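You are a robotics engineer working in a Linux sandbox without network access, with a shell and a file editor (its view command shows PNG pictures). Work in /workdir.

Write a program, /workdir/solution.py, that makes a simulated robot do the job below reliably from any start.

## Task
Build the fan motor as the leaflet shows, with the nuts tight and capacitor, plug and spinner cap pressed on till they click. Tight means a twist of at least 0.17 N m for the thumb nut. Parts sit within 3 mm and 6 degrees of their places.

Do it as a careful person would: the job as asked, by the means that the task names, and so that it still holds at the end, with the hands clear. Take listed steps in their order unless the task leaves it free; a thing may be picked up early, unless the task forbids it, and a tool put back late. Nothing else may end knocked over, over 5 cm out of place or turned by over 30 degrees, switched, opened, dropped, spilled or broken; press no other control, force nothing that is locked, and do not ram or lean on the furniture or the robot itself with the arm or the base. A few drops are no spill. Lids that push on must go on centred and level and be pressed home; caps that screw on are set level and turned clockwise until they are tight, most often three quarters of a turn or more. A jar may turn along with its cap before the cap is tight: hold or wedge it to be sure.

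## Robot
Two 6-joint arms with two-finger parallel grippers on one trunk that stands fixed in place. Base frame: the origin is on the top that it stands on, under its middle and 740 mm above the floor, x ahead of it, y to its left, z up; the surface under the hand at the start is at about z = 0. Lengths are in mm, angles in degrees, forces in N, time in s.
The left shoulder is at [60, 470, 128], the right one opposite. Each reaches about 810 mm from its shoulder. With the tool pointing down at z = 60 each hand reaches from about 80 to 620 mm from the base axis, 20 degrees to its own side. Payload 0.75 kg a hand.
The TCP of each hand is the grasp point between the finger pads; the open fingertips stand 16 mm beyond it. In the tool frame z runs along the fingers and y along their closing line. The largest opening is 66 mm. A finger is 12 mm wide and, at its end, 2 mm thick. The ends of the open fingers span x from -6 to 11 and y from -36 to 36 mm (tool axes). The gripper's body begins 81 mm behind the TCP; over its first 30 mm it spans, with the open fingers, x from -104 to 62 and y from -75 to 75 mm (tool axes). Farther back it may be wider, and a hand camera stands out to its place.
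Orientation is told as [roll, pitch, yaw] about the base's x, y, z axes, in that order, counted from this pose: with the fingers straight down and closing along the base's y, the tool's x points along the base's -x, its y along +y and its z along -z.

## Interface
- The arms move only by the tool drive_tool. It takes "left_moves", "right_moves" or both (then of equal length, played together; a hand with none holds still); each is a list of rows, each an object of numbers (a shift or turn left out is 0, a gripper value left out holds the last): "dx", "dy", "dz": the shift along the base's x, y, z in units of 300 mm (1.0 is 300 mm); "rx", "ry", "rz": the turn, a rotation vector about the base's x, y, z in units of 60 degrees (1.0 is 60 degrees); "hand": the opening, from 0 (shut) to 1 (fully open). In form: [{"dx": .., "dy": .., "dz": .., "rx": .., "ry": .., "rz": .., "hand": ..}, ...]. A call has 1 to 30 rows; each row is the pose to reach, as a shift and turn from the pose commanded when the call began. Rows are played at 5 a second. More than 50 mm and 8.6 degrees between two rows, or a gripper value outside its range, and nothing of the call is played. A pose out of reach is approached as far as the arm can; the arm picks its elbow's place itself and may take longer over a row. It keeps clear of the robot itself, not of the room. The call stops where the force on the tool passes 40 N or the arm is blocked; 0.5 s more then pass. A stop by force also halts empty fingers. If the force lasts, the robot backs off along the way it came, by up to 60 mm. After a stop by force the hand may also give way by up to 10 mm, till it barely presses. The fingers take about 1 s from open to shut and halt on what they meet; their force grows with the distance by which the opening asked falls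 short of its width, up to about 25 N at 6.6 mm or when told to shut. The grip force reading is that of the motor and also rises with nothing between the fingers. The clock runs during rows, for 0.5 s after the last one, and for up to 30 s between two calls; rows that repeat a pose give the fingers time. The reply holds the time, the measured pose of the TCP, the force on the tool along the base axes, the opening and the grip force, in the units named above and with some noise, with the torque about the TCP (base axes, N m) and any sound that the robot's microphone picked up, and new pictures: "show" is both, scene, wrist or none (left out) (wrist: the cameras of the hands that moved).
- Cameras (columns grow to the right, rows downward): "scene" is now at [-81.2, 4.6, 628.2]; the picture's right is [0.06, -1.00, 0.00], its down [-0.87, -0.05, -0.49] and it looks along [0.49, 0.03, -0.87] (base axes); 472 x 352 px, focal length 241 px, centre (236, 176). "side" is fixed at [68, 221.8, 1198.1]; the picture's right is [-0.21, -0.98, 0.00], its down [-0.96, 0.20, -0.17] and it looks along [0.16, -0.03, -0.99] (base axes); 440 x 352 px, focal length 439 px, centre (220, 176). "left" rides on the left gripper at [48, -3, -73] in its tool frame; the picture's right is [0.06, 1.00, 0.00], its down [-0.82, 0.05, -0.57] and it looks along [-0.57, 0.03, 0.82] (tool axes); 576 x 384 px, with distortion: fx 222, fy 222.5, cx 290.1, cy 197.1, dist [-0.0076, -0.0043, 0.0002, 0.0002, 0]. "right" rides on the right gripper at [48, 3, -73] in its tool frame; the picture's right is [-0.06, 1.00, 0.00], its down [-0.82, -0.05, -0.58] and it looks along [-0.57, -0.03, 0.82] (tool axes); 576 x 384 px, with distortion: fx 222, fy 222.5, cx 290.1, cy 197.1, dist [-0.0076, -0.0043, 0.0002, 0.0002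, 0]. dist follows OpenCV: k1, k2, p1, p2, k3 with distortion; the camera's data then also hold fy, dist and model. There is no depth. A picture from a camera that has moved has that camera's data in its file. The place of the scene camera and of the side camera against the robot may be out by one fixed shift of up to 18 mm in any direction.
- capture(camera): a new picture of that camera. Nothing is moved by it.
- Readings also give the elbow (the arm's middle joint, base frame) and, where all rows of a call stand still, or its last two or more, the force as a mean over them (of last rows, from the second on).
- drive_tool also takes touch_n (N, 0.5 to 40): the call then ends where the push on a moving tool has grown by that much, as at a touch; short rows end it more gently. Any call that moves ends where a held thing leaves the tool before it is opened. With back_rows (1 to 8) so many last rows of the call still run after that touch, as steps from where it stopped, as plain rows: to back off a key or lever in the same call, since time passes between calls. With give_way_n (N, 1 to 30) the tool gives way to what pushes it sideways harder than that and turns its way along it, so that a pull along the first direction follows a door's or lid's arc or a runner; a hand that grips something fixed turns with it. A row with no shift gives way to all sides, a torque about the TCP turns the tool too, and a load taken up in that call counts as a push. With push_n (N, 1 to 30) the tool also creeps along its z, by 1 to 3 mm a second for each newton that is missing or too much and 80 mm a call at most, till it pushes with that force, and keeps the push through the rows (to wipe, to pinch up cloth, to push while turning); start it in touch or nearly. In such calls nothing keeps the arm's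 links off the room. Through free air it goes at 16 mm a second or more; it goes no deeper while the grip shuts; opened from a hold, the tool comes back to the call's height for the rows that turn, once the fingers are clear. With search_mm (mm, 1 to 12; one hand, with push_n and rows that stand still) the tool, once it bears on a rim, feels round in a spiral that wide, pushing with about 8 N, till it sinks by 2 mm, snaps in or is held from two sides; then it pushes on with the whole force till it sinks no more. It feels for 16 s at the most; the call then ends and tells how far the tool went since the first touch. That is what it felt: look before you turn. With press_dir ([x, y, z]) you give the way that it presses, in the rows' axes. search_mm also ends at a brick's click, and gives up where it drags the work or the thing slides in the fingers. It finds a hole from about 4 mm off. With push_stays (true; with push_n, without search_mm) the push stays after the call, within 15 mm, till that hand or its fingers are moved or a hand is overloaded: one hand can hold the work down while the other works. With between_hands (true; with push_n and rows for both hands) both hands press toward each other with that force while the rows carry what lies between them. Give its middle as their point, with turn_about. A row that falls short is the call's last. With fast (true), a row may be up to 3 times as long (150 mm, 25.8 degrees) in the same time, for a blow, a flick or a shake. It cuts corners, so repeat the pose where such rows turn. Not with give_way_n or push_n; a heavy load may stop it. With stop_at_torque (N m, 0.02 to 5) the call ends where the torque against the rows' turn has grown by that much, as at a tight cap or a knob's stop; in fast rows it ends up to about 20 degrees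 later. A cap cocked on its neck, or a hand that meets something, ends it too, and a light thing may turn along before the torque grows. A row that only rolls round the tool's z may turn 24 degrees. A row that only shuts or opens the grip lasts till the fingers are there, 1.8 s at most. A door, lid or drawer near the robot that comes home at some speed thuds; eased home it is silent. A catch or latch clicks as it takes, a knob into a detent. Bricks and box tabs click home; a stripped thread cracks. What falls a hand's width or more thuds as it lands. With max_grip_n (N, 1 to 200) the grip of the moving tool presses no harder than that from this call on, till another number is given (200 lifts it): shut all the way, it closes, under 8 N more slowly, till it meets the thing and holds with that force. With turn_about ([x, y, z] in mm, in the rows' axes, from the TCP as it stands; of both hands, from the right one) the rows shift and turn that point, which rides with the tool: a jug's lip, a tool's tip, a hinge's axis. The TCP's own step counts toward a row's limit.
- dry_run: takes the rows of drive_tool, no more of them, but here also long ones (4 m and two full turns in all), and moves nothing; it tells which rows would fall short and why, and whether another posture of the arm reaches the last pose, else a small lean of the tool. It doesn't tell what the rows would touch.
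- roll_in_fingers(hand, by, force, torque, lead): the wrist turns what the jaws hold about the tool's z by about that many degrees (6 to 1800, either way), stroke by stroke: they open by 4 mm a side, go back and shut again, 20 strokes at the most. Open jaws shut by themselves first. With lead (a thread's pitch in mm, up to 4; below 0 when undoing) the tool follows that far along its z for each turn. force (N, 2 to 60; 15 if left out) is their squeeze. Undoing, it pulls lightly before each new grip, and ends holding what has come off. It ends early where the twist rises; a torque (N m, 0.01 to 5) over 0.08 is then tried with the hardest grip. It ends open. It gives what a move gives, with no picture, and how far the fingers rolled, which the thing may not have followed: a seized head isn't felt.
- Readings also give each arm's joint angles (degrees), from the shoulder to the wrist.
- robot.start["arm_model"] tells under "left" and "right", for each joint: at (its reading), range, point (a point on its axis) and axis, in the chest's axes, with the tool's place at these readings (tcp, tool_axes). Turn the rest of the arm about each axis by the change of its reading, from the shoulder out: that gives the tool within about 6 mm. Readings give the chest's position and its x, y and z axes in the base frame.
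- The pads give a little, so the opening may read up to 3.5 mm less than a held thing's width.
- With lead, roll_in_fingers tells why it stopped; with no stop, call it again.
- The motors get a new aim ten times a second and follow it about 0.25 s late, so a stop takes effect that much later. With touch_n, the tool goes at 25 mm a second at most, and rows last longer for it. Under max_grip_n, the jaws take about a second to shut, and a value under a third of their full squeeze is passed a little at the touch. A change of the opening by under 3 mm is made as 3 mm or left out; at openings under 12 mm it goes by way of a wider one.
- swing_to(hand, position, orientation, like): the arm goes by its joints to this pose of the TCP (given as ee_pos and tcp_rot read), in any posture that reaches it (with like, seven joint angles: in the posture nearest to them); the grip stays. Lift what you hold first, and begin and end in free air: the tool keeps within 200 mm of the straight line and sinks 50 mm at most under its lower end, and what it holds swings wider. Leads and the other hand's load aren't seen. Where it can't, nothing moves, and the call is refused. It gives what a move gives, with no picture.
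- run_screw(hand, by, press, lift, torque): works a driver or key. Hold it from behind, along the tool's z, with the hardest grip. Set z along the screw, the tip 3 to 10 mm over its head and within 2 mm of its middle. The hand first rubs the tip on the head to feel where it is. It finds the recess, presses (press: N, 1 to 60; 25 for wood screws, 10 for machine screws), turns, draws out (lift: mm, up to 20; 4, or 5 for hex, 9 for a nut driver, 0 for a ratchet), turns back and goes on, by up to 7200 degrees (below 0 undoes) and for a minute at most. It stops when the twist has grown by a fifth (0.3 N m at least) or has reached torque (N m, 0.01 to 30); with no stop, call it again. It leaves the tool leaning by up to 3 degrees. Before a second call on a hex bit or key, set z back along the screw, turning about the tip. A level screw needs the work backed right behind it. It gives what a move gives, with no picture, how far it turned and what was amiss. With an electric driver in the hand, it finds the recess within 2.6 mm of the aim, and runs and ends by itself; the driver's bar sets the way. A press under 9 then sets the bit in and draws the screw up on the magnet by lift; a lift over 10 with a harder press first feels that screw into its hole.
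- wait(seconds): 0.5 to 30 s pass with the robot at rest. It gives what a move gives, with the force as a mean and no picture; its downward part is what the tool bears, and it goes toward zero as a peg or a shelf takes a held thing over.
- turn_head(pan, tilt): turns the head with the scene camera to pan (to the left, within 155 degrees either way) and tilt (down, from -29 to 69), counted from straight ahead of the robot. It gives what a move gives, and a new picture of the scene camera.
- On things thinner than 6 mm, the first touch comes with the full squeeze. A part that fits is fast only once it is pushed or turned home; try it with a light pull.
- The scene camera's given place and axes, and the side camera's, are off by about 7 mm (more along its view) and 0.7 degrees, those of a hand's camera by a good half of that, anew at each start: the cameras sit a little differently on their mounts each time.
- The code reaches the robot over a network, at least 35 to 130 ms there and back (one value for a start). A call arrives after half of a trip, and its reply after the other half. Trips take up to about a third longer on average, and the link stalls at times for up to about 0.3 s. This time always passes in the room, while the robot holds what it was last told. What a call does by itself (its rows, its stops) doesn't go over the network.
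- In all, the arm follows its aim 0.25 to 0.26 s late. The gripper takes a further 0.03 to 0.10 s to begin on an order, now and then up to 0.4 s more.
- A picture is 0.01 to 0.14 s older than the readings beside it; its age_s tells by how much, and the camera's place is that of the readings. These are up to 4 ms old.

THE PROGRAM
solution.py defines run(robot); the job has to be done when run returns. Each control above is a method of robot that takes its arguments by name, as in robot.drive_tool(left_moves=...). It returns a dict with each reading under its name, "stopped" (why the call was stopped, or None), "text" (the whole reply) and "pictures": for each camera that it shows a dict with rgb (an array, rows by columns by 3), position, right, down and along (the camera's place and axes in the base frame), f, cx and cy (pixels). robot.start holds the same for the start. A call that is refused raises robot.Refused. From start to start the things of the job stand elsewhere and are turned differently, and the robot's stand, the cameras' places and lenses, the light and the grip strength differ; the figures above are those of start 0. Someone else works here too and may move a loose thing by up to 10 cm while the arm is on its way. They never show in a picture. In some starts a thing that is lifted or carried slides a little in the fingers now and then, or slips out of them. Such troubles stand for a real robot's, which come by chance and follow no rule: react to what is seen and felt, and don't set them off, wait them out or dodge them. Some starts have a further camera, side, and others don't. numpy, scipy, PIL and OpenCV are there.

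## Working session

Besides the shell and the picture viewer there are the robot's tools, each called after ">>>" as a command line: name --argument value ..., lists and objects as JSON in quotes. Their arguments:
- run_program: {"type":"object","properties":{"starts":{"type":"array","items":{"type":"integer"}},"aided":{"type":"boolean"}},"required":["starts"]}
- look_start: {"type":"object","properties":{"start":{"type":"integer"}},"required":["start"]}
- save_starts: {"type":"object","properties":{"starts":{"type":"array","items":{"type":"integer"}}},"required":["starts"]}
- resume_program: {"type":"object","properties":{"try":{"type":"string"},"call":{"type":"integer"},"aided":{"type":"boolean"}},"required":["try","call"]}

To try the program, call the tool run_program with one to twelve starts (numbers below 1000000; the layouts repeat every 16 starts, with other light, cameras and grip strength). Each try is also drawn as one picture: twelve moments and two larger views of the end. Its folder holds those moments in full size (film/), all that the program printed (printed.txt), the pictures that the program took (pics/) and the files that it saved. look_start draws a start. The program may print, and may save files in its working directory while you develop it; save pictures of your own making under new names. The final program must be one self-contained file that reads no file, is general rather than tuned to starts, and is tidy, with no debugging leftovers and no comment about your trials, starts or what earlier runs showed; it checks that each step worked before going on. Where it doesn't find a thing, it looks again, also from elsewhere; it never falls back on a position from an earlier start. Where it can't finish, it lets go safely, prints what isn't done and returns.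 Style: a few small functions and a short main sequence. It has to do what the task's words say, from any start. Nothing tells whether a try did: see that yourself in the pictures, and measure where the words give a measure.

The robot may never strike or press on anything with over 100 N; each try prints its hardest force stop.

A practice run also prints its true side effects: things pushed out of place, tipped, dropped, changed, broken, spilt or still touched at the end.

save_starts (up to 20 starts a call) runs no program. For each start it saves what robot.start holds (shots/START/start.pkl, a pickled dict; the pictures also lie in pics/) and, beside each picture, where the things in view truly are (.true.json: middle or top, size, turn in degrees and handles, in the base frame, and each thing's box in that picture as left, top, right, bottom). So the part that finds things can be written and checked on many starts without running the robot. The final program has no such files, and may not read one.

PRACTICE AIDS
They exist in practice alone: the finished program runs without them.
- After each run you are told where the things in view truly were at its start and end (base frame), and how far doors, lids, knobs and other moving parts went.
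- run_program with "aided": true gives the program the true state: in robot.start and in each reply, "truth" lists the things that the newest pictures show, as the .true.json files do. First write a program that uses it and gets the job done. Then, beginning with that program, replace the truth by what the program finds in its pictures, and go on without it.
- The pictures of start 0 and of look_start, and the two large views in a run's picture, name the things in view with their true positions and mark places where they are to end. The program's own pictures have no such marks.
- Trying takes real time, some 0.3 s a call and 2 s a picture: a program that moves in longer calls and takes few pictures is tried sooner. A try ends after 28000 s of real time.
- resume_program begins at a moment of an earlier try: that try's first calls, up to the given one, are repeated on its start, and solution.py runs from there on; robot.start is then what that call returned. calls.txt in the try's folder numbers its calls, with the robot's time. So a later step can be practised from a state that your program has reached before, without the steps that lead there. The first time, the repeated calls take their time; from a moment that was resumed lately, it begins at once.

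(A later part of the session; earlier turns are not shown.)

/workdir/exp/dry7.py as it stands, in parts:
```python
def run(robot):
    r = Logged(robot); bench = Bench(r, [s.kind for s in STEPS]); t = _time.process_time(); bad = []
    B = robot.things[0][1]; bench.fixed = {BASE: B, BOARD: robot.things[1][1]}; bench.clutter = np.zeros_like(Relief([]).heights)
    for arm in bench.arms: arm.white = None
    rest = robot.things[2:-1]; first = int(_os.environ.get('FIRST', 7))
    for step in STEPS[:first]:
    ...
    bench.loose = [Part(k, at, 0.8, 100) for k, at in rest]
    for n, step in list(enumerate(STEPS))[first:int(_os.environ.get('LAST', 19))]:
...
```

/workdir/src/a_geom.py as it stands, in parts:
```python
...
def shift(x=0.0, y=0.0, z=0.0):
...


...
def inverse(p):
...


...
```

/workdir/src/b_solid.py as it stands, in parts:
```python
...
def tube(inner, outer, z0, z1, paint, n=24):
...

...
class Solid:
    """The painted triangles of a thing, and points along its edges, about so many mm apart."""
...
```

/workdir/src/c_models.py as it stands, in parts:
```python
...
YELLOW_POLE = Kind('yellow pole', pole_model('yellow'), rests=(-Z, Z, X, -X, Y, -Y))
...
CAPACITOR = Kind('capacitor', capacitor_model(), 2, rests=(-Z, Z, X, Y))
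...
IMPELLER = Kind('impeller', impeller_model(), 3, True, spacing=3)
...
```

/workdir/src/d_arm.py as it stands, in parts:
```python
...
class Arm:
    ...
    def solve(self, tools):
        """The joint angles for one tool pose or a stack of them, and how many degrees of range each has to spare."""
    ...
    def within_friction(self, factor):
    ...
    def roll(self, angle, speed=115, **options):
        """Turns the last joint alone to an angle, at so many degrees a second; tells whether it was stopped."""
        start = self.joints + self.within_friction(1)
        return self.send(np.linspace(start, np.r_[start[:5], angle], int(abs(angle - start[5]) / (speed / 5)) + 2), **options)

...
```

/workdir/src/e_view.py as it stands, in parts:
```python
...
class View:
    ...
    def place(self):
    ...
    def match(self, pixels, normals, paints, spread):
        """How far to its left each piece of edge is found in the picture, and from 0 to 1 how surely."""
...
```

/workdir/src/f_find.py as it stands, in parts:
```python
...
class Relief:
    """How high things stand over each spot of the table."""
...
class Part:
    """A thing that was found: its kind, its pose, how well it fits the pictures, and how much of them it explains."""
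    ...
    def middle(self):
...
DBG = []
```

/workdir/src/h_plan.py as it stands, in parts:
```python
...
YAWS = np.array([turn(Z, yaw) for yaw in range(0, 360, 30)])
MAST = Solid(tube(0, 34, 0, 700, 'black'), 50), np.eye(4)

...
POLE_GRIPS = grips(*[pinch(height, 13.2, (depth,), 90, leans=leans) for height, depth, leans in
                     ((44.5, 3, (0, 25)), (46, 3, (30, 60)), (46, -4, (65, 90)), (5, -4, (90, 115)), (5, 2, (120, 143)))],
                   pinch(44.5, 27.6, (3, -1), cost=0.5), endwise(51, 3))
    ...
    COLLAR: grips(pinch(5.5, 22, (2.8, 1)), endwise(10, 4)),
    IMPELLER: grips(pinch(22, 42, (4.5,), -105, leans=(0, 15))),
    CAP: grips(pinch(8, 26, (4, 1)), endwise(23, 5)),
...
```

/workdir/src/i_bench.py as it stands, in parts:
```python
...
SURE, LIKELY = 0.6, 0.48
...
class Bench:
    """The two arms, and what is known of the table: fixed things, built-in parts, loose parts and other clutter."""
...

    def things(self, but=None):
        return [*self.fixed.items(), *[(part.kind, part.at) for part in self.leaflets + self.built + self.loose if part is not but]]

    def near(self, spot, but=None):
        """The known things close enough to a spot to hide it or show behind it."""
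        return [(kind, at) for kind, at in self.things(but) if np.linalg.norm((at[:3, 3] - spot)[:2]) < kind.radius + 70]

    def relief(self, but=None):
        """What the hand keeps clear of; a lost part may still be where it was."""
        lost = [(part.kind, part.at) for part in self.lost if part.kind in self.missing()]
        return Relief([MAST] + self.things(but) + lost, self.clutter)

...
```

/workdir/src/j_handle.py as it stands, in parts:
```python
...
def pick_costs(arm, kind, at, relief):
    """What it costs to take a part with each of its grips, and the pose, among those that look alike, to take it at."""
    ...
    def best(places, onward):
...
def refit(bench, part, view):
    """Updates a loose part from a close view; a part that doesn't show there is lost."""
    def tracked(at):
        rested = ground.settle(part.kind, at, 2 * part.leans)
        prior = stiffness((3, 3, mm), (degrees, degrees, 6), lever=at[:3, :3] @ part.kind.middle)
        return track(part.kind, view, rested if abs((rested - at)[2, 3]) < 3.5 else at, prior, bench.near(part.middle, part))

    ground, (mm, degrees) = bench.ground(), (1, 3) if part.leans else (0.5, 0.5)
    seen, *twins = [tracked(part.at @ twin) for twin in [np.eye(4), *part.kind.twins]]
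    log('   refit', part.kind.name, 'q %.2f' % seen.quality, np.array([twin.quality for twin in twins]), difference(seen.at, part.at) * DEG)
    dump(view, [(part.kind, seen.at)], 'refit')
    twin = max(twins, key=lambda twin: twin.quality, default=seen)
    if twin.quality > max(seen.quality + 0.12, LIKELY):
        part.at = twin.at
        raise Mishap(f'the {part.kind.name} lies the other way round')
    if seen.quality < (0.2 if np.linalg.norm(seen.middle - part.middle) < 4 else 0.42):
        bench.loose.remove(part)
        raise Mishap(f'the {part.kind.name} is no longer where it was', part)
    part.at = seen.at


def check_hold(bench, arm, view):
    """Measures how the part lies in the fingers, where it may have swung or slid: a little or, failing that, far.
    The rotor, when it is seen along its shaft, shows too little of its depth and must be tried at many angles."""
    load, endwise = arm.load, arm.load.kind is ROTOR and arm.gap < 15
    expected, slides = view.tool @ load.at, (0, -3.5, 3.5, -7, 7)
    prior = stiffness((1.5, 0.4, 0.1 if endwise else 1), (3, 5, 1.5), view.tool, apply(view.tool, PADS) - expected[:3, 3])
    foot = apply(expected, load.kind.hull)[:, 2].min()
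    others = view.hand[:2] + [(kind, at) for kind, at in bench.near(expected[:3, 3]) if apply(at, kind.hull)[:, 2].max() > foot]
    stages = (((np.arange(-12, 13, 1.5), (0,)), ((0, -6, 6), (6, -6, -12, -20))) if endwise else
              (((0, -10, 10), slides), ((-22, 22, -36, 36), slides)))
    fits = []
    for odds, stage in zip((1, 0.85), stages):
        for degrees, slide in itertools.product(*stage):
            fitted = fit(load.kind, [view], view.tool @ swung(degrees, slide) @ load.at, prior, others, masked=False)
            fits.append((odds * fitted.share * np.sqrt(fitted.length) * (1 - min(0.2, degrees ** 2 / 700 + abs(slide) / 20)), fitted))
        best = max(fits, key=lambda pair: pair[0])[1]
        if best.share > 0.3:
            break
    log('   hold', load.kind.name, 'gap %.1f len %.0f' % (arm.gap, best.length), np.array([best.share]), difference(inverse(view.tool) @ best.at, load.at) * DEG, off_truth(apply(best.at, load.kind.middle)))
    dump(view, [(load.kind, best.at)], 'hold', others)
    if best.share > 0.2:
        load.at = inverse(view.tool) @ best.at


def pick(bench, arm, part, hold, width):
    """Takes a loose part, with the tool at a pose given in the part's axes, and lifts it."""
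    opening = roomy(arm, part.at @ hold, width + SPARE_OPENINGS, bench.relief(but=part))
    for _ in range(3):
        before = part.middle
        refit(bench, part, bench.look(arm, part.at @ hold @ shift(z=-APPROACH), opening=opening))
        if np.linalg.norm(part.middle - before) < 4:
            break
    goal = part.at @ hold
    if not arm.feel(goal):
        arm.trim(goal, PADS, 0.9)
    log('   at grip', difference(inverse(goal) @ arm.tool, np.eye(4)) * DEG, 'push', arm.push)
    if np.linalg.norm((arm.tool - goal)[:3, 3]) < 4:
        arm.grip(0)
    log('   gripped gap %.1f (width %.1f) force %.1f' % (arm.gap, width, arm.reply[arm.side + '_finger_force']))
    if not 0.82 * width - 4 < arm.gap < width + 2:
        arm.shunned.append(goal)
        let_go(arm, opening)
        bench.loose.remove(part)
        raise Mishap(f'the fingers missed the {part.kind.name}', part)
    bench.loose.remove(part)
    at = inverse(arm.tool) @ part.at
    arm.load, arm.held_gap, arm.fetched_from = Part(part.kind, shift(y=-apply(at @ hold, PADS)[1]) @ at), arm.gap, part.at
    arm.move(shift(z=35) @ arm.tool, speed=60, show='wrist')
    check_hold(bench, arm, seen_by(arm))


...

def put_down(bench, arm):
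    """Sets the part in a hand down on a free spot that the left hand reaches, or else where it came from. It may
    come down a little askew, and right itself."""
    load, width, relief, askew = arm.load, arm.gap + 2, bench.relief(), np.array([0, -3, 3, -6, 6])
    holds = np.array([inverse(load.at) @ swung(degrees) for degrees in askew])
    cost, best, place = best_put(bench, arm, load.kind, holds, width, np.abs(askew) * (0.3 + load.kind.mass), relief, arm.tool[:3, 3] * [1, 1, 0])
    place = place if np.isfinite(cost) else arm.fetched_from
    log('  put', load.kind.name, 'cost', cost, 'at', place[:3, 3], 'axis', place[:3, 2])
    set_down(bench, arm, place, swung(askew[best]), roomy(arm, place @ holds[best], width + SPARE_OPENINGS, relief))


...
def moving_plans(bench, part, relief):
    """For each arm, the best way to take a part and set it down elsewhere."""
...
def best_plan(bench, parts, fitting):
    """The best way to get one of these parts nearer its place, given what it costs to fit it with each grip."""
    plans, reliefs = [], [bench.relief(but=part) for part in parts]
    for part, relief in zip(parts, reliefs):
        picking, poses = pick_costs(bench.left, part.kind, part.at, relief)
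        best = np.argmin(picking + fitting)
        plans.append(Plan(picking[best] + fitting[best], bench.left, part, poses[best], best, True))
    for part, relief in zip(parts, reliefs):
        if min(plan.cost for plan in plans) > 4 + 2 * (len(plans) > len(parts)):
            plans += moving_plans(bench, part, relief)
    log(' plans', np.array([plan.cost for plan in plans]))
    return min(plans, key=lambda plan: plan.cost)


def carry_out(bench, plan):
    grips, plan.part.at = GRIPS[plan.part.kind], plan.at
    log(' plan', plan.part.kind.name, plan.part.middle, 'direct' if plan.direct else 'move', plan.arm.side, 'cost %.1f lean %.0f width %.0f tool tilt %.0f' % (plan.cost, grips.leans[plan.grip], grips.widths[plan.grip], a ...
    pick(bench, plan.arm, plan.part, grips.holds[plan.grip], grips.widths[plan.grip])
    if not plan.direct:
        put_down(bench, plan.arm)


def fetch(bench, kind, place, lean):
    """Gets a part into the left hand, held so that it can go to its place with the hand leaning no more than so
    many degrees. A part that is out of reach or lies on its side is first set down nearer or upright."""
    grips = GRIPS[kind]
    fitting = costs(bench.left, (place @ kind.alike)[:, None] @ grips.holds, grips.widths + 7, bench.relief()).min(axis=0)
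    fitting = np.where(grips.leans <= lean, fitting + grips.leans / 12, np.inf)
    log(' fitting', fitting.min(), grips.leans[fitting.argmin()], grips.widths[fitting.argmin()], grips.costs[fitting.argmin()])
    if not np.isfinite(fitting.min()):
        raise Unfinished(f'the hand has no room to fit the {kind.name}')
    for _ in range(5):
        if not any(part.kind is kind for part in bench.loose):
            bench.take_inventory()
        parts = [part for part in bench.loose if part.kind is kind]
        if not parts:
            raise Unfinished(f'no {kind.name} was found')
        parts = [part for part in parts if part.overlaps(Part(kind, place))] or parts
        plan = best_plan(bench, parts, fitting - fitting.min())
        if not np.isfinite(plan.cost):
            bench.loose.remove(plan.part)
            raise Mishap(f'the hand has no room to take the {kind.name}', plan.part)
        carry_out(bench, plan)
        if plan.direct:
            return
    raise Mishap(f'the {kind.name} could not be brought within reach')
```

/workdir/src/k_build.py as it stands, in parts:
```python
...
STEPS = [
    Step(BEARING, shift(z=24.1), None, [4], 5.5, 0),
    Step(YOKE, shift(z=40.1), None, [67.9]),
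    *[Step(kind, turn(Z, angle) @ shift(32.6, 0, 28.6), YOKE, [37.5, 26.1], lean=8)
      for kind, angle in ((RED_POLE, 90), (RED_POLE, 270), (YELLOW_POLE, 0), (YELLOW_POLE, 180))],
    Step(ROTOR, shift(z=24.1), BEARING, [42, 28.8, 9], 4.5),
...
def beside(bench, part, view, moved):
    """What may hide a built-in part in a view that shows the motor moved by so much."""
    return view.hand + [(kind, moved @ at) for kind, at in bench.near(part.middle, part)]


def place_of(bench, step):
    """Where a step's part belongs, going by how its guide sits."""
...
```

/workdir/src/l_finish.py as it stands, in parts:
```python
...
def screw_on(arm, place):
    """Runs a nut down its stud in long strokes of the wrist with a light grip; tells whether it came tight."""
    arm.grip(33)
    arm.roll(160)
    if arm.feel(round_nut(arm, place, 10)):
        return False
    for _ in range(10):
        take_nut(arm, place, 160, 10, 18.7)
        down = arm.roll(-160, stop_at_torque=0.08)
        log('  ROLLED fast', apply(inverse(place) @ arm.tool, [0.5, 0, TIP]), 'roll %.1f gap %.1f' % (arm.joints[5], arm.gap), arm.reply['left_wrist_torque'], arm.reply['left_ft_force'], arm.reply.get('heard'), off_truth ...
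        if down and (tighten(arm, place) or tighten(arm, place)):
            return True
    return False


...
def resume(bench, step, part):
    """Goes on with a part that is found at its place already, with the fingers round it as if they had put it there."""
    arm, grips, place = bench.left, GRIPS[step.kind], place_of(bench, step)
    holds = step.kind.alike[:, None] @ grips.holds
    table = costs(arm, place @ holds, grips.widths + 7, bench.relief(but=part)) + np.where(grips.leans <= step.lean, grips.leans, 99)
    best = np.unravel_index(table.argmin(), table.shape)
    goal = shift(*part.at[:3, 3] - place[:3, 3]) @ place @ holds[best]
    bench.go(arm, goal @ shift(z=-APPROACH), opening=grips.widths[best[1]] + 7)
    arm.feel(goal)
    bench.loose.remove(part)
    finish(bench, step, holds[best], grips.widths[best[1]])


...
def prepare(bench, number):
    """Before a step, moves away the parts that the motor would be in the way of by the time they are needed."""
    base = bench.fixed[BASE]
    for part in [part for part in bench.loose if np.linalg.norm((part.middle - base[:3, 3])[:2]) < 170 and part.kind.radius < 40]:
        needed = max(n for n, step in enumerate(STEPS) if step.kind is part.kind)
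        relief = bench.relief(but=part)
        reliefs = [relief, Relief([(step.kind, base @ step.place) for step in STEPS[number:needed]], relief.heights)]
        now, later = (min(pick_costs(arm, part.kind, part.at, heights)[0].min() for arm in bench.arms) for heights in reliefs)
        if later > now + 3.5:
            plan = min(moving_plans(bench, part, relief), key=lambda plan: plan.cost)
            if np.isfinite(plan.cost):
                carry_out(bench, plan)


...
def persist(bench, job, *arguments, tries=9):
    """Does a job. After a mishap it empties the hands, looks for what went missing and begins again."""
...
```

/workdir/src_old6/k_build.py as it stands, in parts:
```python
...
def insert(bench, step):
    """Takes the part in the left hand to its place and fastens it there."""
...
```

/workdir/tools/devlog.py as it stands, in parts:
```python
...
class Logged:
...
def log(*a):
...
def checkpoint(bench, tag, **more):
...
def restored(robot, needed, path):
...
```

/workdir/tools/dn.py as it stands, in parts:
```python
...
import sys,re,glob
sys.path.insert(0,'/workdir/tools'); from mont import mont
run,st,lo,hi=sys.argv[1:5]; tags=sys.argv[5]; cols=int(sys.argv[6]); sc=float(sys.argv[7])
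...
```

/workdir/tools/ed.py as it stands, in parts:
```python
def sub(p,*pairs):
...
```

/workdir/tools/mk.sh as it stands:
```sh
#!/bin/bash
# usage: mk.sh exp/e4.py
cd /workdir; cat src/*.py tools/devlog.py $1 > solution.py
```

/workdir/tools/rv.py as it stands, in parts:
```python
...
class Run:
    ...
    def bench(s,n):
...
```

```bash
cd /workdir && cat > /tmp/p1.py <<'E'
import sys; sys.path.insert(0,'/workdir/tools')
from ed import *
sub('src/h_plan.py',("((44.5, 3, (0, 25)), (46, 3, (30, 60)), (46, -4, (65, 90)), (5, -4, (90, 115)), (5, 2, (120, 143)))","((44.5, 1.5, (0, 25)), (47.2, 3, (30, 60)), (47.2, -4, (65, 90)), (3.8, -4, (90, 115)), (3.8, 2, (120, 143)))"),
 ("(4.5,), -105, leans","(4.5,), -95, leans"))
sub('src/d_arm.py',("start = self.joints + self.within_friction(1)\n","start = self.joints + self.within_friction(0.4)\n"))
sub('src/k_build.py',("bench.near(part.middle, part)]","bench.near(part.middle, but=[part])]"))
sub('src/i_bench.py',("def things(self, but=None)","def things(self, but=())"),("if part is not but]]","if part not in but]]"),("def near(self, spot, but=None)","def near(self, spot, but=())"),("def relief(self, but=None)","def relief(self, but=())"))
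sub('src/l_finish.py',("""        down = arm.roll(-160""","""        if arm.gap < 19.4:
            break
        down = arm.roll(-160"""),("bench.relief(but=part)) + np","bench.relief(but=[part])) + np"),("relief = bench.relief(but=part)\n","relief = bench.relief(but=[part])\n"),
 ("""        now, later = (min(pick_costs(arm, part.kind, part.at, heights)[0].min() for arm in bench.arms) for heights in reliefs)
        if later > now + 3.5:
            plan = min(moving_plans(bench, part, relief), key=lambda plan: plan.cost)
            if np.isfinite(plan.cost):
                carry_out(bench, plan)
""","""        if awkwardness(bench, part, later) > awkwardness(bench, part, now) + 3.5:
            move_away(bench, part)
"""),
 ("""        relief = bench.relief(but=[part])
        reliefs = [relief, Relief([(step.kind, base @ step.place) for step in STEPS[number:needed]], relief.heights)]
""","""        now = bench.relief(but=[part])
        later = Relief([(step.kind, base @ step.place) for step in STEPS[number:needed]], now.heights)
"""))
sub('src/j_handle.py',("bench.near(part.middle, part))","bench.near(part.middle, but=[part]))"),
 ("max(seen.quality + 0.12, LIKELY):","max(seen.quality + 0.12, SURE):"),
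 ("if seen.quality < (0.2 if np.linalg.norm(seen.middle - part.middle) < 4 else 0.42):","if seen.quality < max(twin.quality - 0.12, 0.2 if np.linalg.norm(seen.middle - part.middle) < 4 else 0.42):"),
 ("        if best.share > 0.3:\n","        if best.share > (0.22 if load.kind is CAPACITOR else 0.3):\n"),
 ("SPARE_OPENINGS, bench.relief(but=part))","SPARE_OPENINGS, bench.relief(but=[part]))"),
 ("[bench.relief(but=part) for part in parts]","[bench.relief(but=[part]) for part in parts]"),
 ('''def put_down(bench, arm):
    """Sets the part in a hand down on a free spot that the left hand reaches, or else where it came from. It may
    come down a little askew, and right itself."""
    load, width, relief, askew = arm.load, arm.gap + 2, bench.relief(), np.array([0, -3, 3, -6, 6])
''','''def put_down(bench, arm, far_from=()):
    """Sets the part in a hand down on a free spot that the left hand reaches, far from some other parts, or else
    where it came from. It may come down a little askew, and right itself."""
    load, width, askew = arm.load, arm.gap + 2, np.array([0, -3, 3, -6, 6])
    relief = Relief([(MAST, shift(*part.middle)) for part in far_from], bench.relief().heights)
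'''),
 ('''def carry_out(bench, plan):''','''def carry_out(bench, plan, far_from=()):'''),
 ('''        put_down(bench, plan.arm)
''','''        put_down(bench, plan.arm, far_from)


def awkwardness(bench, part, relief):
    """The least that it costs either hand to take a part."""
    return min(30, *[pick_costs(arm, part.kind, part.at, relief)[0].min() for arm in bench.arms])


def move_away(bench, part, far_from=()):
    """Sets a part down elsewhere, if that can be done; tells whether it could."""
    plans = [plan for plan in moving_plans(bench, part, bench.relief(but=[part])) if plan.cost < 25]
    if plans:
        carry_out(bench, min(plans, key=lambda plan: plan.cost), far_from)
    return bool(plans)


def make_room(bench, part):
    """Moves away a neighbour that is in the hands' way to a part; tells whether there was one."""
    def without(*others):
        return awkwardness(bench, part, bench.relief(but=[part, *others]))

    gaps = {other: np.linalg.norm((other.middle - part.middle)[:2]) - other.kind.radius for other in bench.loose}
    neighbours = sorted((other for other in gaps if other is not part and gaps[other] < 120), key=gaps.get)
    if without(*neighbours) > without() - 6:
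        return False
    return any(move_away(bench, other, [part]) for other in sorted(neighbours, key=without)[:2])
'''),
 ('''        if not np.isfinite(plan.cost):
            bench.loose.remove(plan.part)''','''        if plan.cost > 12 and make_room(bench, plan.part):
            continue
        if not np.isfinite(plan.cost):
            bench.loose.remove(plan.part)'''))
sub('src/h_plan.py',("MAST = Solid(tube(0, 34, 0, 700, 'black'), 50), np.eye(4)","MAST = Solid(tube(0, 34, 0, 700, 'black'), 50)"))
sub('src/i_bench.py',("Relief([MAST] + self.things(but) + lost","Relief([(MAST, np.eye(4)), *self.things(but), *lost]"))
E
python3 /tmp/p1.py; grep -n "MAST\|but" src/*.py | cut -c1-170; grep -h "gripped \[" runs/020_*/dev.txt | sed -E 's/.*gap ([0-9.]+) force ([0-9.]+).*/\1 \2/' | awk '{printf "%.1f\n",$1}' | sort -n | uniq -c; ls runs/020_start88 | grep cp_; grep -n "MISHAP\|UNFIN\|STEP" runs/020_start88/dev.txt | head -30
```

```text
src/c_models.py:116:    pointing down. A mass is given, in kg, where it matters. Limp skins show, but bear nothing."""
src/d_arm.py:152:        """Like touch, but a touch only counts if it comes twice in one place, as friction feels much the same."""
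src/h_plan.py:10:MAST = Solid(tube(0, 34, 0, 700, 'black'), 50)
src/i_bench.py:37:    def things(self, but=()):
src/i_bench.py:38:        return [*self.fixed.items(), *[(part.kind, part.at) for part in self.leaflets + self.built + self.loose if part not in but]]
src/i_bench.py:40:    def near(self, spot, but=()):
src/i_bench.py:42:        return [(kind, at) for kind, at in self.things(but) if np.linalg.norm((at[:3, 3] - spot)[:2]) < kind.radius + 70]
src/i_bench.py:44:    def relief(self, but=()):
src/i_bench.py:47:        return Relief([(MAST, np.eye(4)), *self.things(but), *lost], self.clutter)
src/j_handle.py:48:        return track(part.kind, view, rested if abs((rested - at)[2, 3]) < 3.5 else at, prior, bench.near(part.middle, but=[part]))
src/j_handle.py:90:    opening = roomy(arm, part.at @ hold, width + SPARE_OPENINGS, bench.relief(but=[part]))
src/j_handle.py:127:    relief = Relief([(MAST, shift(*part.middle)) for part in far_from], bench.relief().heights)
src/j_handle.py:168:    plans, reliefs = [], [bench.relief(but=[part]) for part in parts]
src/j_handle.py:195:    plans = [plan for plan in moving_plans(bench, part, bench.relief(but=[part])) if plan.cost < 25]
src/j_handle.py:204:        return awkwardness(bench, part, bench.relief(but=[part, *others]))
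src/k_build.py:41:    return view.hand + [(kind, moved @ at) for kind, at in bench.near(part.middle, but=[part])]
src/l_finish.py:137:    table = costs(arm, place @ holds, grips.widths + 7, bench.relief(but=[part])) + np.where(grips.leans <= step.lean, grips.leans, 99)
src/l_finish.py:171:        now = bench.relief(but=[part])
      1 18.7
      9 19.0
      1 19.1
      4 20.2
      1 20.3
      6 20.4
     10 20.5
     47 20.6
     89 20.7
    117 20.8
     30 20.9
     18 21.0
     46 21.1
     10 21.2
      4 21.3
     15 21.4
      4 21.5
     13 21.6
      2 21.7
     30 21.8
     12 21.9
     20 22.0
     15 22.1
      2 22.2
      1 22.3
      1 22.4
cp_109_s1.z
cp_140_s2.z
cp_161_s3.z
cp_189_s4.z
cp_230_s5.z
cp_265_s6.z
cp_306_s7.z
cp_332_s8.z
cp_355_s9.z
cp_379_s10.z
cp_464_s11.z
cp_549_s12.z
cp_65_s0.z
cp_693_s13.z
cp_791_s14.z
cp_862_s15.z
cp_903_s16.z
cp_921_s17.z
cp_941_s18.z
56:[65 284s] STEP 0 bearing cpu 80
95:[109 403s] STEP 1 stator yoke cpu 90
131:[140 460s] STEP 2 red pole cpu 95
155:[161 504s] STEP 3 red pole cpu 99
189:[189 557s] STEP 4 yellow pole cpu 103
227:[230 654s] STEP 5 yellow pole cpu 114
230:[230 654s] MISHAP the hand has no room to take the yellow pole [ 540.   -122.33   14.55]
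235:[240 692s] MISHAP the hand has no room to take the yellow pole [ 540.49 -123.16   14.27]
245:[245 708s] MISHAP the hand has no room to take the yellow pole [ 542.14 -123.12   14.2 ]
250:[253 741s] MISHAP the hand has no room to take the yellow pole [ 540.9  -123.08   14.54]
256:[258 759s] MISHAP the hand has no room to take the yellow pole [ 540.77 -122.19   14.48]
261:[265 788s] MISHAP the hand has no room to take the yellow pole [ 540.63 -123.03   14.11]
262:[265 788s] UNFINISHED the hand has no room to take the yellow pole
263:[265 788s] STEP 6 rotor cpu 148
305:[306 876s] STEP 7 spacer cpu 159
333:[332 926s] STEP 8 bearing cpu 163
359:[355 971s] STEP 9 end shield cpu 166
387:[379 1018s] STEP 10 thumb nut cpu 171
471:[464 1181s] STEP 11 thumb nut cpu 176
558:[549 1351s] STEP 12 thumb nut cpu 181
694:[693 1638s] STEP 13 thumb nut cpu 193
785:[791 1840s] STEP 14 plug cpu 203
849:[862 1999s] STEP 15 capacitor cpu 223
886:[903 2105s] STEP 16 drive collar cpu 235
907:[921 2141s] STEP 17 impeller cpu 238
929:[941 2184s] STEP 18 spinner cap cpu 242
```

```bash
cd /workdir && sed -i 's/if arm.gap < 19.4:/if arm.gap < 19.6:/' src/l_finish.py && cat tools/dev.py | head -30 && cat > /tmp/t88.py <<'E'
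import sys; sys.path.insert(0,'/workdir/tools')
from fake import *
import dev, time
dev._LOG=sys.stdout
st=pickle.load(open('/workdir/runs/020_start88/log.pkl','rb'))[2]
class R: start=st
b,d=dev.restored(R,[s.kind for s in STEPS],'/workdir/runs/020_start88/cp_230_s5.z'); b.lost=[]
for a in b.arms: a.shunned=getattr(a,'shunned',[])
part=[p for p in b.loose if p.kind is YELLOW_POLE][0]
print(part.middle,[ (p.kind.name,p.middle.round()) for p in b.loose if np.linalg.norm(p.middle-part.middle)<200])
def pick(bench,arm,p,hold,width):
    print('PICK',arm.side,p.kind.name,p.middle); bench.loose.remove(p); arm.joints=arm.solve(shift(z=35)@p.at@hold)[0]; arm.load=Part(p.kind,inverse(hold)); arm.gap=width-1; arm.fetched_from=p.at
def set_down(bench,arm,place,swing,opening):
    print('SET',place[:3,3]); bench.loose.append(Part(arm.load.kind,place,0.8)); arm.load=None
dev.pick=pick; dev.set_down=set_down
t=time.time(); dev.fetch(b,YELLOW_POLE,dev.place_of(b,STEPS[5]),8); print(time.time()-t)
E
python3 /tmp/t88.py
```

```text
import os; os.environ['OPENBLAS_NUM_THREADS']='1'
import sys,pickle,json,glob,time
sys.path.insert(0,'/workdir/tools')
OFFLINE=True
for f in sorted(glob.glob('/workdir/src/*.py')): exec(compile(open(f).read(),f,'exec'))
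exec(compile(open('/workdir/tools/devlog.py').read(),'devlog.py','exec'))
from mont import mont
np.set_printoptions(precision=2,suppress=True,linewidth=200)
cv2.setNumThreads(1)
DEG=np.array([1,1,1,57.2958,57.2958,57.2958])
def draw(view,items,scale=2,crop=None,gain=1.3,colours=((0,255,0),(255,0,255),(0,255,255),(255,255,0)),others=(),centre=None,masked=True,labels=None):
    im=cv2.resize(cv2.convertScaleAbs(view.image[...,::-1],alpha=gain),None,fx=scale,fy=scale,interpolation=cv2.INTER_CUBIC); U=[]
    for k,(s,a) in enumerate(items):
        idx=view.outline(s,a,[o for j,o in enumerate(items) if j!=k]+list(others),masked)[0]; uv=(view.project(apply(a,s.points[idx]))+0.5)*scale-0.5; U.append(uv)
        for u,v in uv: cv2.circle(im,(int(u*16),int(v*16)),int(4*scale**.7),colours[k%len(colours)],-1,cv2.LINE_AA,4)
    if crop:
        U=U[0]; c=(view.project(centre)*scale if centre is not None else (U.min(0)+U.max(0))/2 if len(U) else np.array([288,192])*scale); w=int(crop*scale)
        im=cv2.getRectSubPix(im,(w,w),(float(round(c[0]))+.5*(w%2==0),float(round(c[1]))+.5*(w%2==0)))
    im=np.ascontiguousarray(im[::-1,::-1])
    for (s,a),l in zip(items,labels or []):
        u,v=view.project(apply(a,s.middle))*scale; cv2.putText(im,l,(int(im.shape[1]-u)+8,int(im.shape[0]-v)-8),cv2.FONT_HERSHEY_SIMPLEX,.42,(255,255,255),1)
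    return im
def dimfit(make,D,free,sights,spreads=(2,2,1.5,1.5,1,1,.8,.8),spacing=1.5,prior=None,dsig=1.0,masked=True):
    # sights: list of [views, pose, others]
    D=dict(D); D0=dict(D); n=len(free); prior=stiffness(20,10) if prior is None else prior; A0=[s[1] for s in sights]
    for sg in spreads:
        sol=Solid(make(D),spacing); dP=[]
        for k in free:
            for e in (1e-4,-1e-4):
                P=Solid(make({**D,k:D[k]+e}),spacing).points
[ 540.   -122.33   14.55] [('rotor', array([ 487., -154.,   83.])), ('capacitor', array([ 487., -239.,    8.])), ('plug', array([416., -96.,  18.])), ('thumb nut', array([418.,  24.,  19.])), ('thumb nut', array([ 391., -244.,    7.])), ('yellow pole', array([ 540., -122.,   15.]))]
 fitting 0.04467391848741524 0.0 13.2 0.0
 plans [inf]
 plan rotor [ 486.92 -153.92   82.8 ] move right cost 4.4 lean 0 width 8 tool tilt 0
PICK right rotor [ 486.92 -153.92   82.8 ]
  put rotor cost 1.2049738431591341 at [182. -36.   0.] axis [0. 0. 1.]
SET [182. -36.   0.]
 plans [  inf 12.11]
 plan yellow pole [ 540.   -122.33   14.55] move right cost 12.1 lean 98 width 13 tool tilt 7
PICK right yellow pole [ 540.   -122.33   14.55]
  put yellow pole cost 8.936438091829904 at [295.3   16.12  26.18] axis [ 0.5  -0.87  0.  ]
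SET [295.3   16.12  26.18]
 plans [ inf 9.84 5.44]
 plan yellow pole [308.    -6.    26.18] move right cost 5.4 lean 45 width 13 tool tilt 45
PICK right yellow pole [308.    -6.    26.18]
  put yellow pole cost 1.7740253553249437 at [307.97  -6.05  12.  ] axis [-0. -0.  1.]
SET [307.97  -6.05  12.  ]
 plans [0.25]
 plan yellow pole [308.   -6.   37.5] direct left cost 0.2 lean 0 width 13 tool tilt 0
PICK left yellow pole [308.   -6.   37.5]
13.01689076423645
```

```bash
cd /workdir && cat >> src/l_finish.py <<'E'


def assemble(bench):
    persist(bench, Bench.take_inventory)
    for number, step in enumerate(STEPS):
        log('STEP', number, step.kind.name, 'cpu %.0f' % _time.process_time(), checkpoint(bench, f's{number}') or '')
        if number == 0 or step.kind is IMPELLER:
            with contextlib.suppress(Unfinished):
                persist(bench, prepare, number, tries=3)
        persist(bench, build, step)


def run(robot):
    bench = Bench(robot, [step.kind for step in STEPS])
    try:
        assemble(bench)
        print('The motor is built.')
    except Unfinished as reason:
        print(f'Stopped, as {reason}. Not fitted:', ', '.join(step.kind.name for step in STEPS[len(bench.built):]))
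    with contextlib.suppress(Unfinished):
        persist(bench, clear_away)
E
cat > exp/e15.py <<'E'

_run = run
def run(robot):
    _run(Logged(robot)); log('END')
E
cat > tools/tidy.py <<'E'
import glob,re,ast,builtins,sys
src=''.join(open(f).read() for f in sorted(glob.glob('/workdir/src/*.py')))
src=''.join(l for l in src.splitlines(True) if not re.match(r'\s*(log\(|dump\(|DBG)',l))
tree=ast.parse(src)
used={n.id for n in ast.walk(tree) if isinstance(n,ast.Name) and isinstance(n.ctx,ast.Load)}|{n.attr for n in ast.walk(tree) if isinstance(n,ast.Attribute) and isinstance(n.ctx,ast.Load)}
made={n.id for n in ast.walk(tree) if isinstance(n,ast.Name) and isinstance(n.ctx,ast.Store)}|{n.name for n in ast.walk(tree) if isinstance(n,(ast.FunctionDef,ast.ClassDef,ast.ExceptHandler)) and n.name}|{n.arg for n in ast.walk(tree) if isinstance(n,ast.arg)}|{(a.asname or a.name) for n in ast.walk(tree) if isinstance(n,(ast.Import,ast.ImportFrom)) for a in n.names}|{n.attr for n in ast.walk(tree) if isinstance(n,ast.Attribute) and isinstance(n.ctx,ast.Store)}
names={n.id for n in ast.walk(tree) if isinstance(n,ast.Name) and isinstance(n.ctx,ast.Load)}
print('undefined',names-made-set(dir(builtins))); print('unused',made-used-{'_','run','__init__'})
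for f in ast.walk(tree):
    if isinstance(f,ast.FunctionDef):
        st={n.id for n in ast.walk(f) if isinstance(n,ast.Name) and isinstance(n.ctx,ast.Store)}|{a.arg for a in f.args.args}|{n.name for n in ast.walk(f) if isinstance(n,ast.ExceptHandler) and n.name}
        ld={n.id for n in ast.walk(f) if isinstance(n,ast.Name) and isinstance(n.ctx,ast.Load)}
        if st-ld-{'_','self'}: print(' unused in',f.name,st-ld-{'_','self'})
print(len(src.splitlines()),'lines; longest',max(map(len,src.splitlines())),'; over 120:',sum(len(l)>120 for l in src.splitlines()))
open(sys.argv[1],'w').write(src)
E
python3 tools/tidy.py /tmp/tidy.py; (FIRST=0 LAST=3 timeout 280 python3 tools/dry.py exp/dry7.py 0 & FIRST=13 LAST=19 timeout 280 python3 tools/dry.py exp/dry7.py 1; wait); grep -h "MISHAP\|CRASH\|UNFIN" /tmp/dry0/dev.txt /tmp/dry1/dev.txt | head
```

```text
undefined set()
unused {'push'}
2131 lines; longest 146 ; over 120: 67
step 2 bad [] cpu 27
calls 59 pics 16 t 126.10000000000007
step 18 bad [17] cpu 76
calls 193 pics 47 t 414.4999999999993
[36 74s] MISHAP the fingers missed the red pole [173.65 -85.85  25.97]
[152 325s] MISHAP the fingers missed the impeller [320.31 504.66  18.17]
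[160 340s] MISHAP the fingers missed the impeller [324.56 525.55  13.15]
[160 340s] UNFINISHED the fingers missed the impeller
```

```bash
cd /workdir && grep -n -A12 "STEP 17" /tmp/dry1/dev.txt | cut -c1-170; grep -B6 "missed" /tmp/dry0/dev.txt | cut -c1-170; grep -n "hand" -A14 tools/fake.py | sed -n 1,60p | cut -c1-220
```

```text
148:[145 310s] STEP 17 impeller cpu 56
149-[145 310s]  fitting 0.06095502522324622 0.0 42 0.0
150-[145 310s]  plans [0.17]
151-[145 310s]  plan impeller [320.33 504.65  18.17] direct left cost 0.2 lean 0 width 42 tool tilt 0
152-[147 318s]    refit impeller q 1.20 [0.04 0.06] [-0.02  0.01 -0.   -0.01 -0.02 -0.  ]
153-[149 321s]     trim off [-0.07  0.26  0.  ] tilt [0.   0.01 0.04] lead [-0.05  0.74  0.4   0.17 -0.19 -0.01] push -0.1
154-[149 321s]    at grip [-0.23 -0.13 -0.   -0.   -0.01  0.04] push -0.1
155-[150 322s]    gripped gap 44.6 (width 42.0) force 0.0
156-[152 325s] MISHAP the fingers missed the impeller [320.31 504.66  18.17]
157-[154 331s]   spot [320.31 501.66] impeller q 1.22 ev 268 [325. 526.  13.] t0;
158-[154 331s]  fitting 0.16647324296375673 0.0 42 0.0
159-[154 331s]  plans [0.09]
160-[154 331s]  plan impeller [324.54 525.56  13.15] direct left cost 0.1 lean 0 width 42 tool tilt 0
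[28 57s]  plans [0.46 0.36]
[28 57s]  plan red pole [173.76 -85.67  26.62] direct left cost 0.4 lean 0 width 13 tool tilt 1
[31 67s]    refit red pole q 1.14 [0.67 0.64 0.37] [-0.12 -0.12 -0.65  0.16  0.02 -0.  ]
[33 70s]     trim off [ 0.23  0.07 -0.01] tilt [ 0.01 -0.04  0.08] lead [-0.01  1.14  0.46 -0.22 -0.21  0.07] push -0.2
[33 70s]    at grip [-0.15 -0.18 -0.01  0.03 -0.02  0.08] push -0.2
[34 71s]    gripped gap 26.7 (width 13.2) force 0.0
[36 74s] MISHAP the fingers missed the red pole [173.65 -85.85  25.97]
58:                if 'hand' in r: s.grip(h,66*r['hand'])
59-            s.t+=len(rows)*.2+.5
60-        o=s.out(moved if show=='wrist' else None)
61-        if 'stop_at_torque' in kw:
62-            t=s.held['left'][0]; down=(inverse(s.things[0][1])@t[1])[2,3]<97.5
63-            if down: o['stopped']='torque'
64-            else: s.turns[id(t)]=s.turns.get(id(t),0)+1
65-        return o
66-    def capture(s,camera): return dict(pictures=s.picture(camera))
67-    def roll_in_fingers(s,**k):
68-        t=min(s.things[2:],key=lambda t:np.linalg.norm(t[1][:3,3]-apply(s.c['left'],[3,0,16]))); t[1]=shift(z=97.2-t[1][2,3])@t[1]
69-        return dict(s.out(),stopped='the torque')
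70-    def __getattr__(s,name): return lambda **k:s.out()
```

```bash
cd /workdir && grep -n "def grip" -A16 tools/fake.py | cut -c1-260; grep -n "roll_in_fingers\|self.push\|arm.push" src/*.py | grep -v "log(" 
```

```text
34:    def grip(s,h,gap):
35-        if (gap<1 or abs(gap-18.7)<.01) and h not in s.held:
36-            tip=apply(s.c[h],[3,0,13]); t=min(s.things[2:],key=lambda t:np.linalg.norm(apply(t[1],t[0].points)-tip,axis=1).min())
37-            q=apply(inverse(s.c[h])@t[1],t[0].points); q=q[(abs(q[:,0]-3)<15)&(abs(q[:,2]-8)<14)&(abs(q[:,1])<25)]
38-            if len(q): s.held[h]=(t,inverse(s.c[h])@t[1],np.ptp(q[:,1]))
39-        elif gap>=1 and abs(gap-18.7)>.01 and h in s.held:
40-            t=s.held.pop(h)[0]; low=apply(t[1],t[0].hull)[:,2].min()
41-            if low<8: t[1]=shift(z=-low)@t[1]
42-            for st in STEPS:
43-                p=s.things[0][1]@st.place; a=(p@t[0].alike); a=a[np.argmin(np.linalg.norm((a-t[1])[:,:3]*[30,30,30,1],axis=(1,2)))]
44-                if st.kind is t[0] and np.linalg.norm((a-t[1])[:3,3])<13: t[1]=shift(z=max(5.5-1.2*s.turns.get(id(t),0),0)*(st.kind is NUT))@a
45-        s.o[h+'_finger_gap']=s.held[h][2]-1 if h in s.held else gap
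46-    def drive_tool(s,show=None,**kw):
47-        for h in s.c:
48-            rows=kw.get(h+'_moves')
49-            if rows is None: continue
50-            assert 1<=len(rows)<=30; last=c0=s.cmd[h]; moved=h
src/d_arm.py:41:        self.push = reply[self.side + '_ft_force'][2]
```

```bash
cd /workdir && sed -i 's/(log\\(|dump\\(|DBG)/(log\\(|dump\\(|DBG|self.push =)/' tools/tidy.py && python3 tools/tidy.py /tmp/tidy.py && bash tools/mk.sh exp/e15.py && python3 -c "import ast;ast.parse(open('solution.py').read())" && cp -r src src_old11
```

```text
undefined set()
unused set()
2130 lines; longest 146 ; over 120: 67
```

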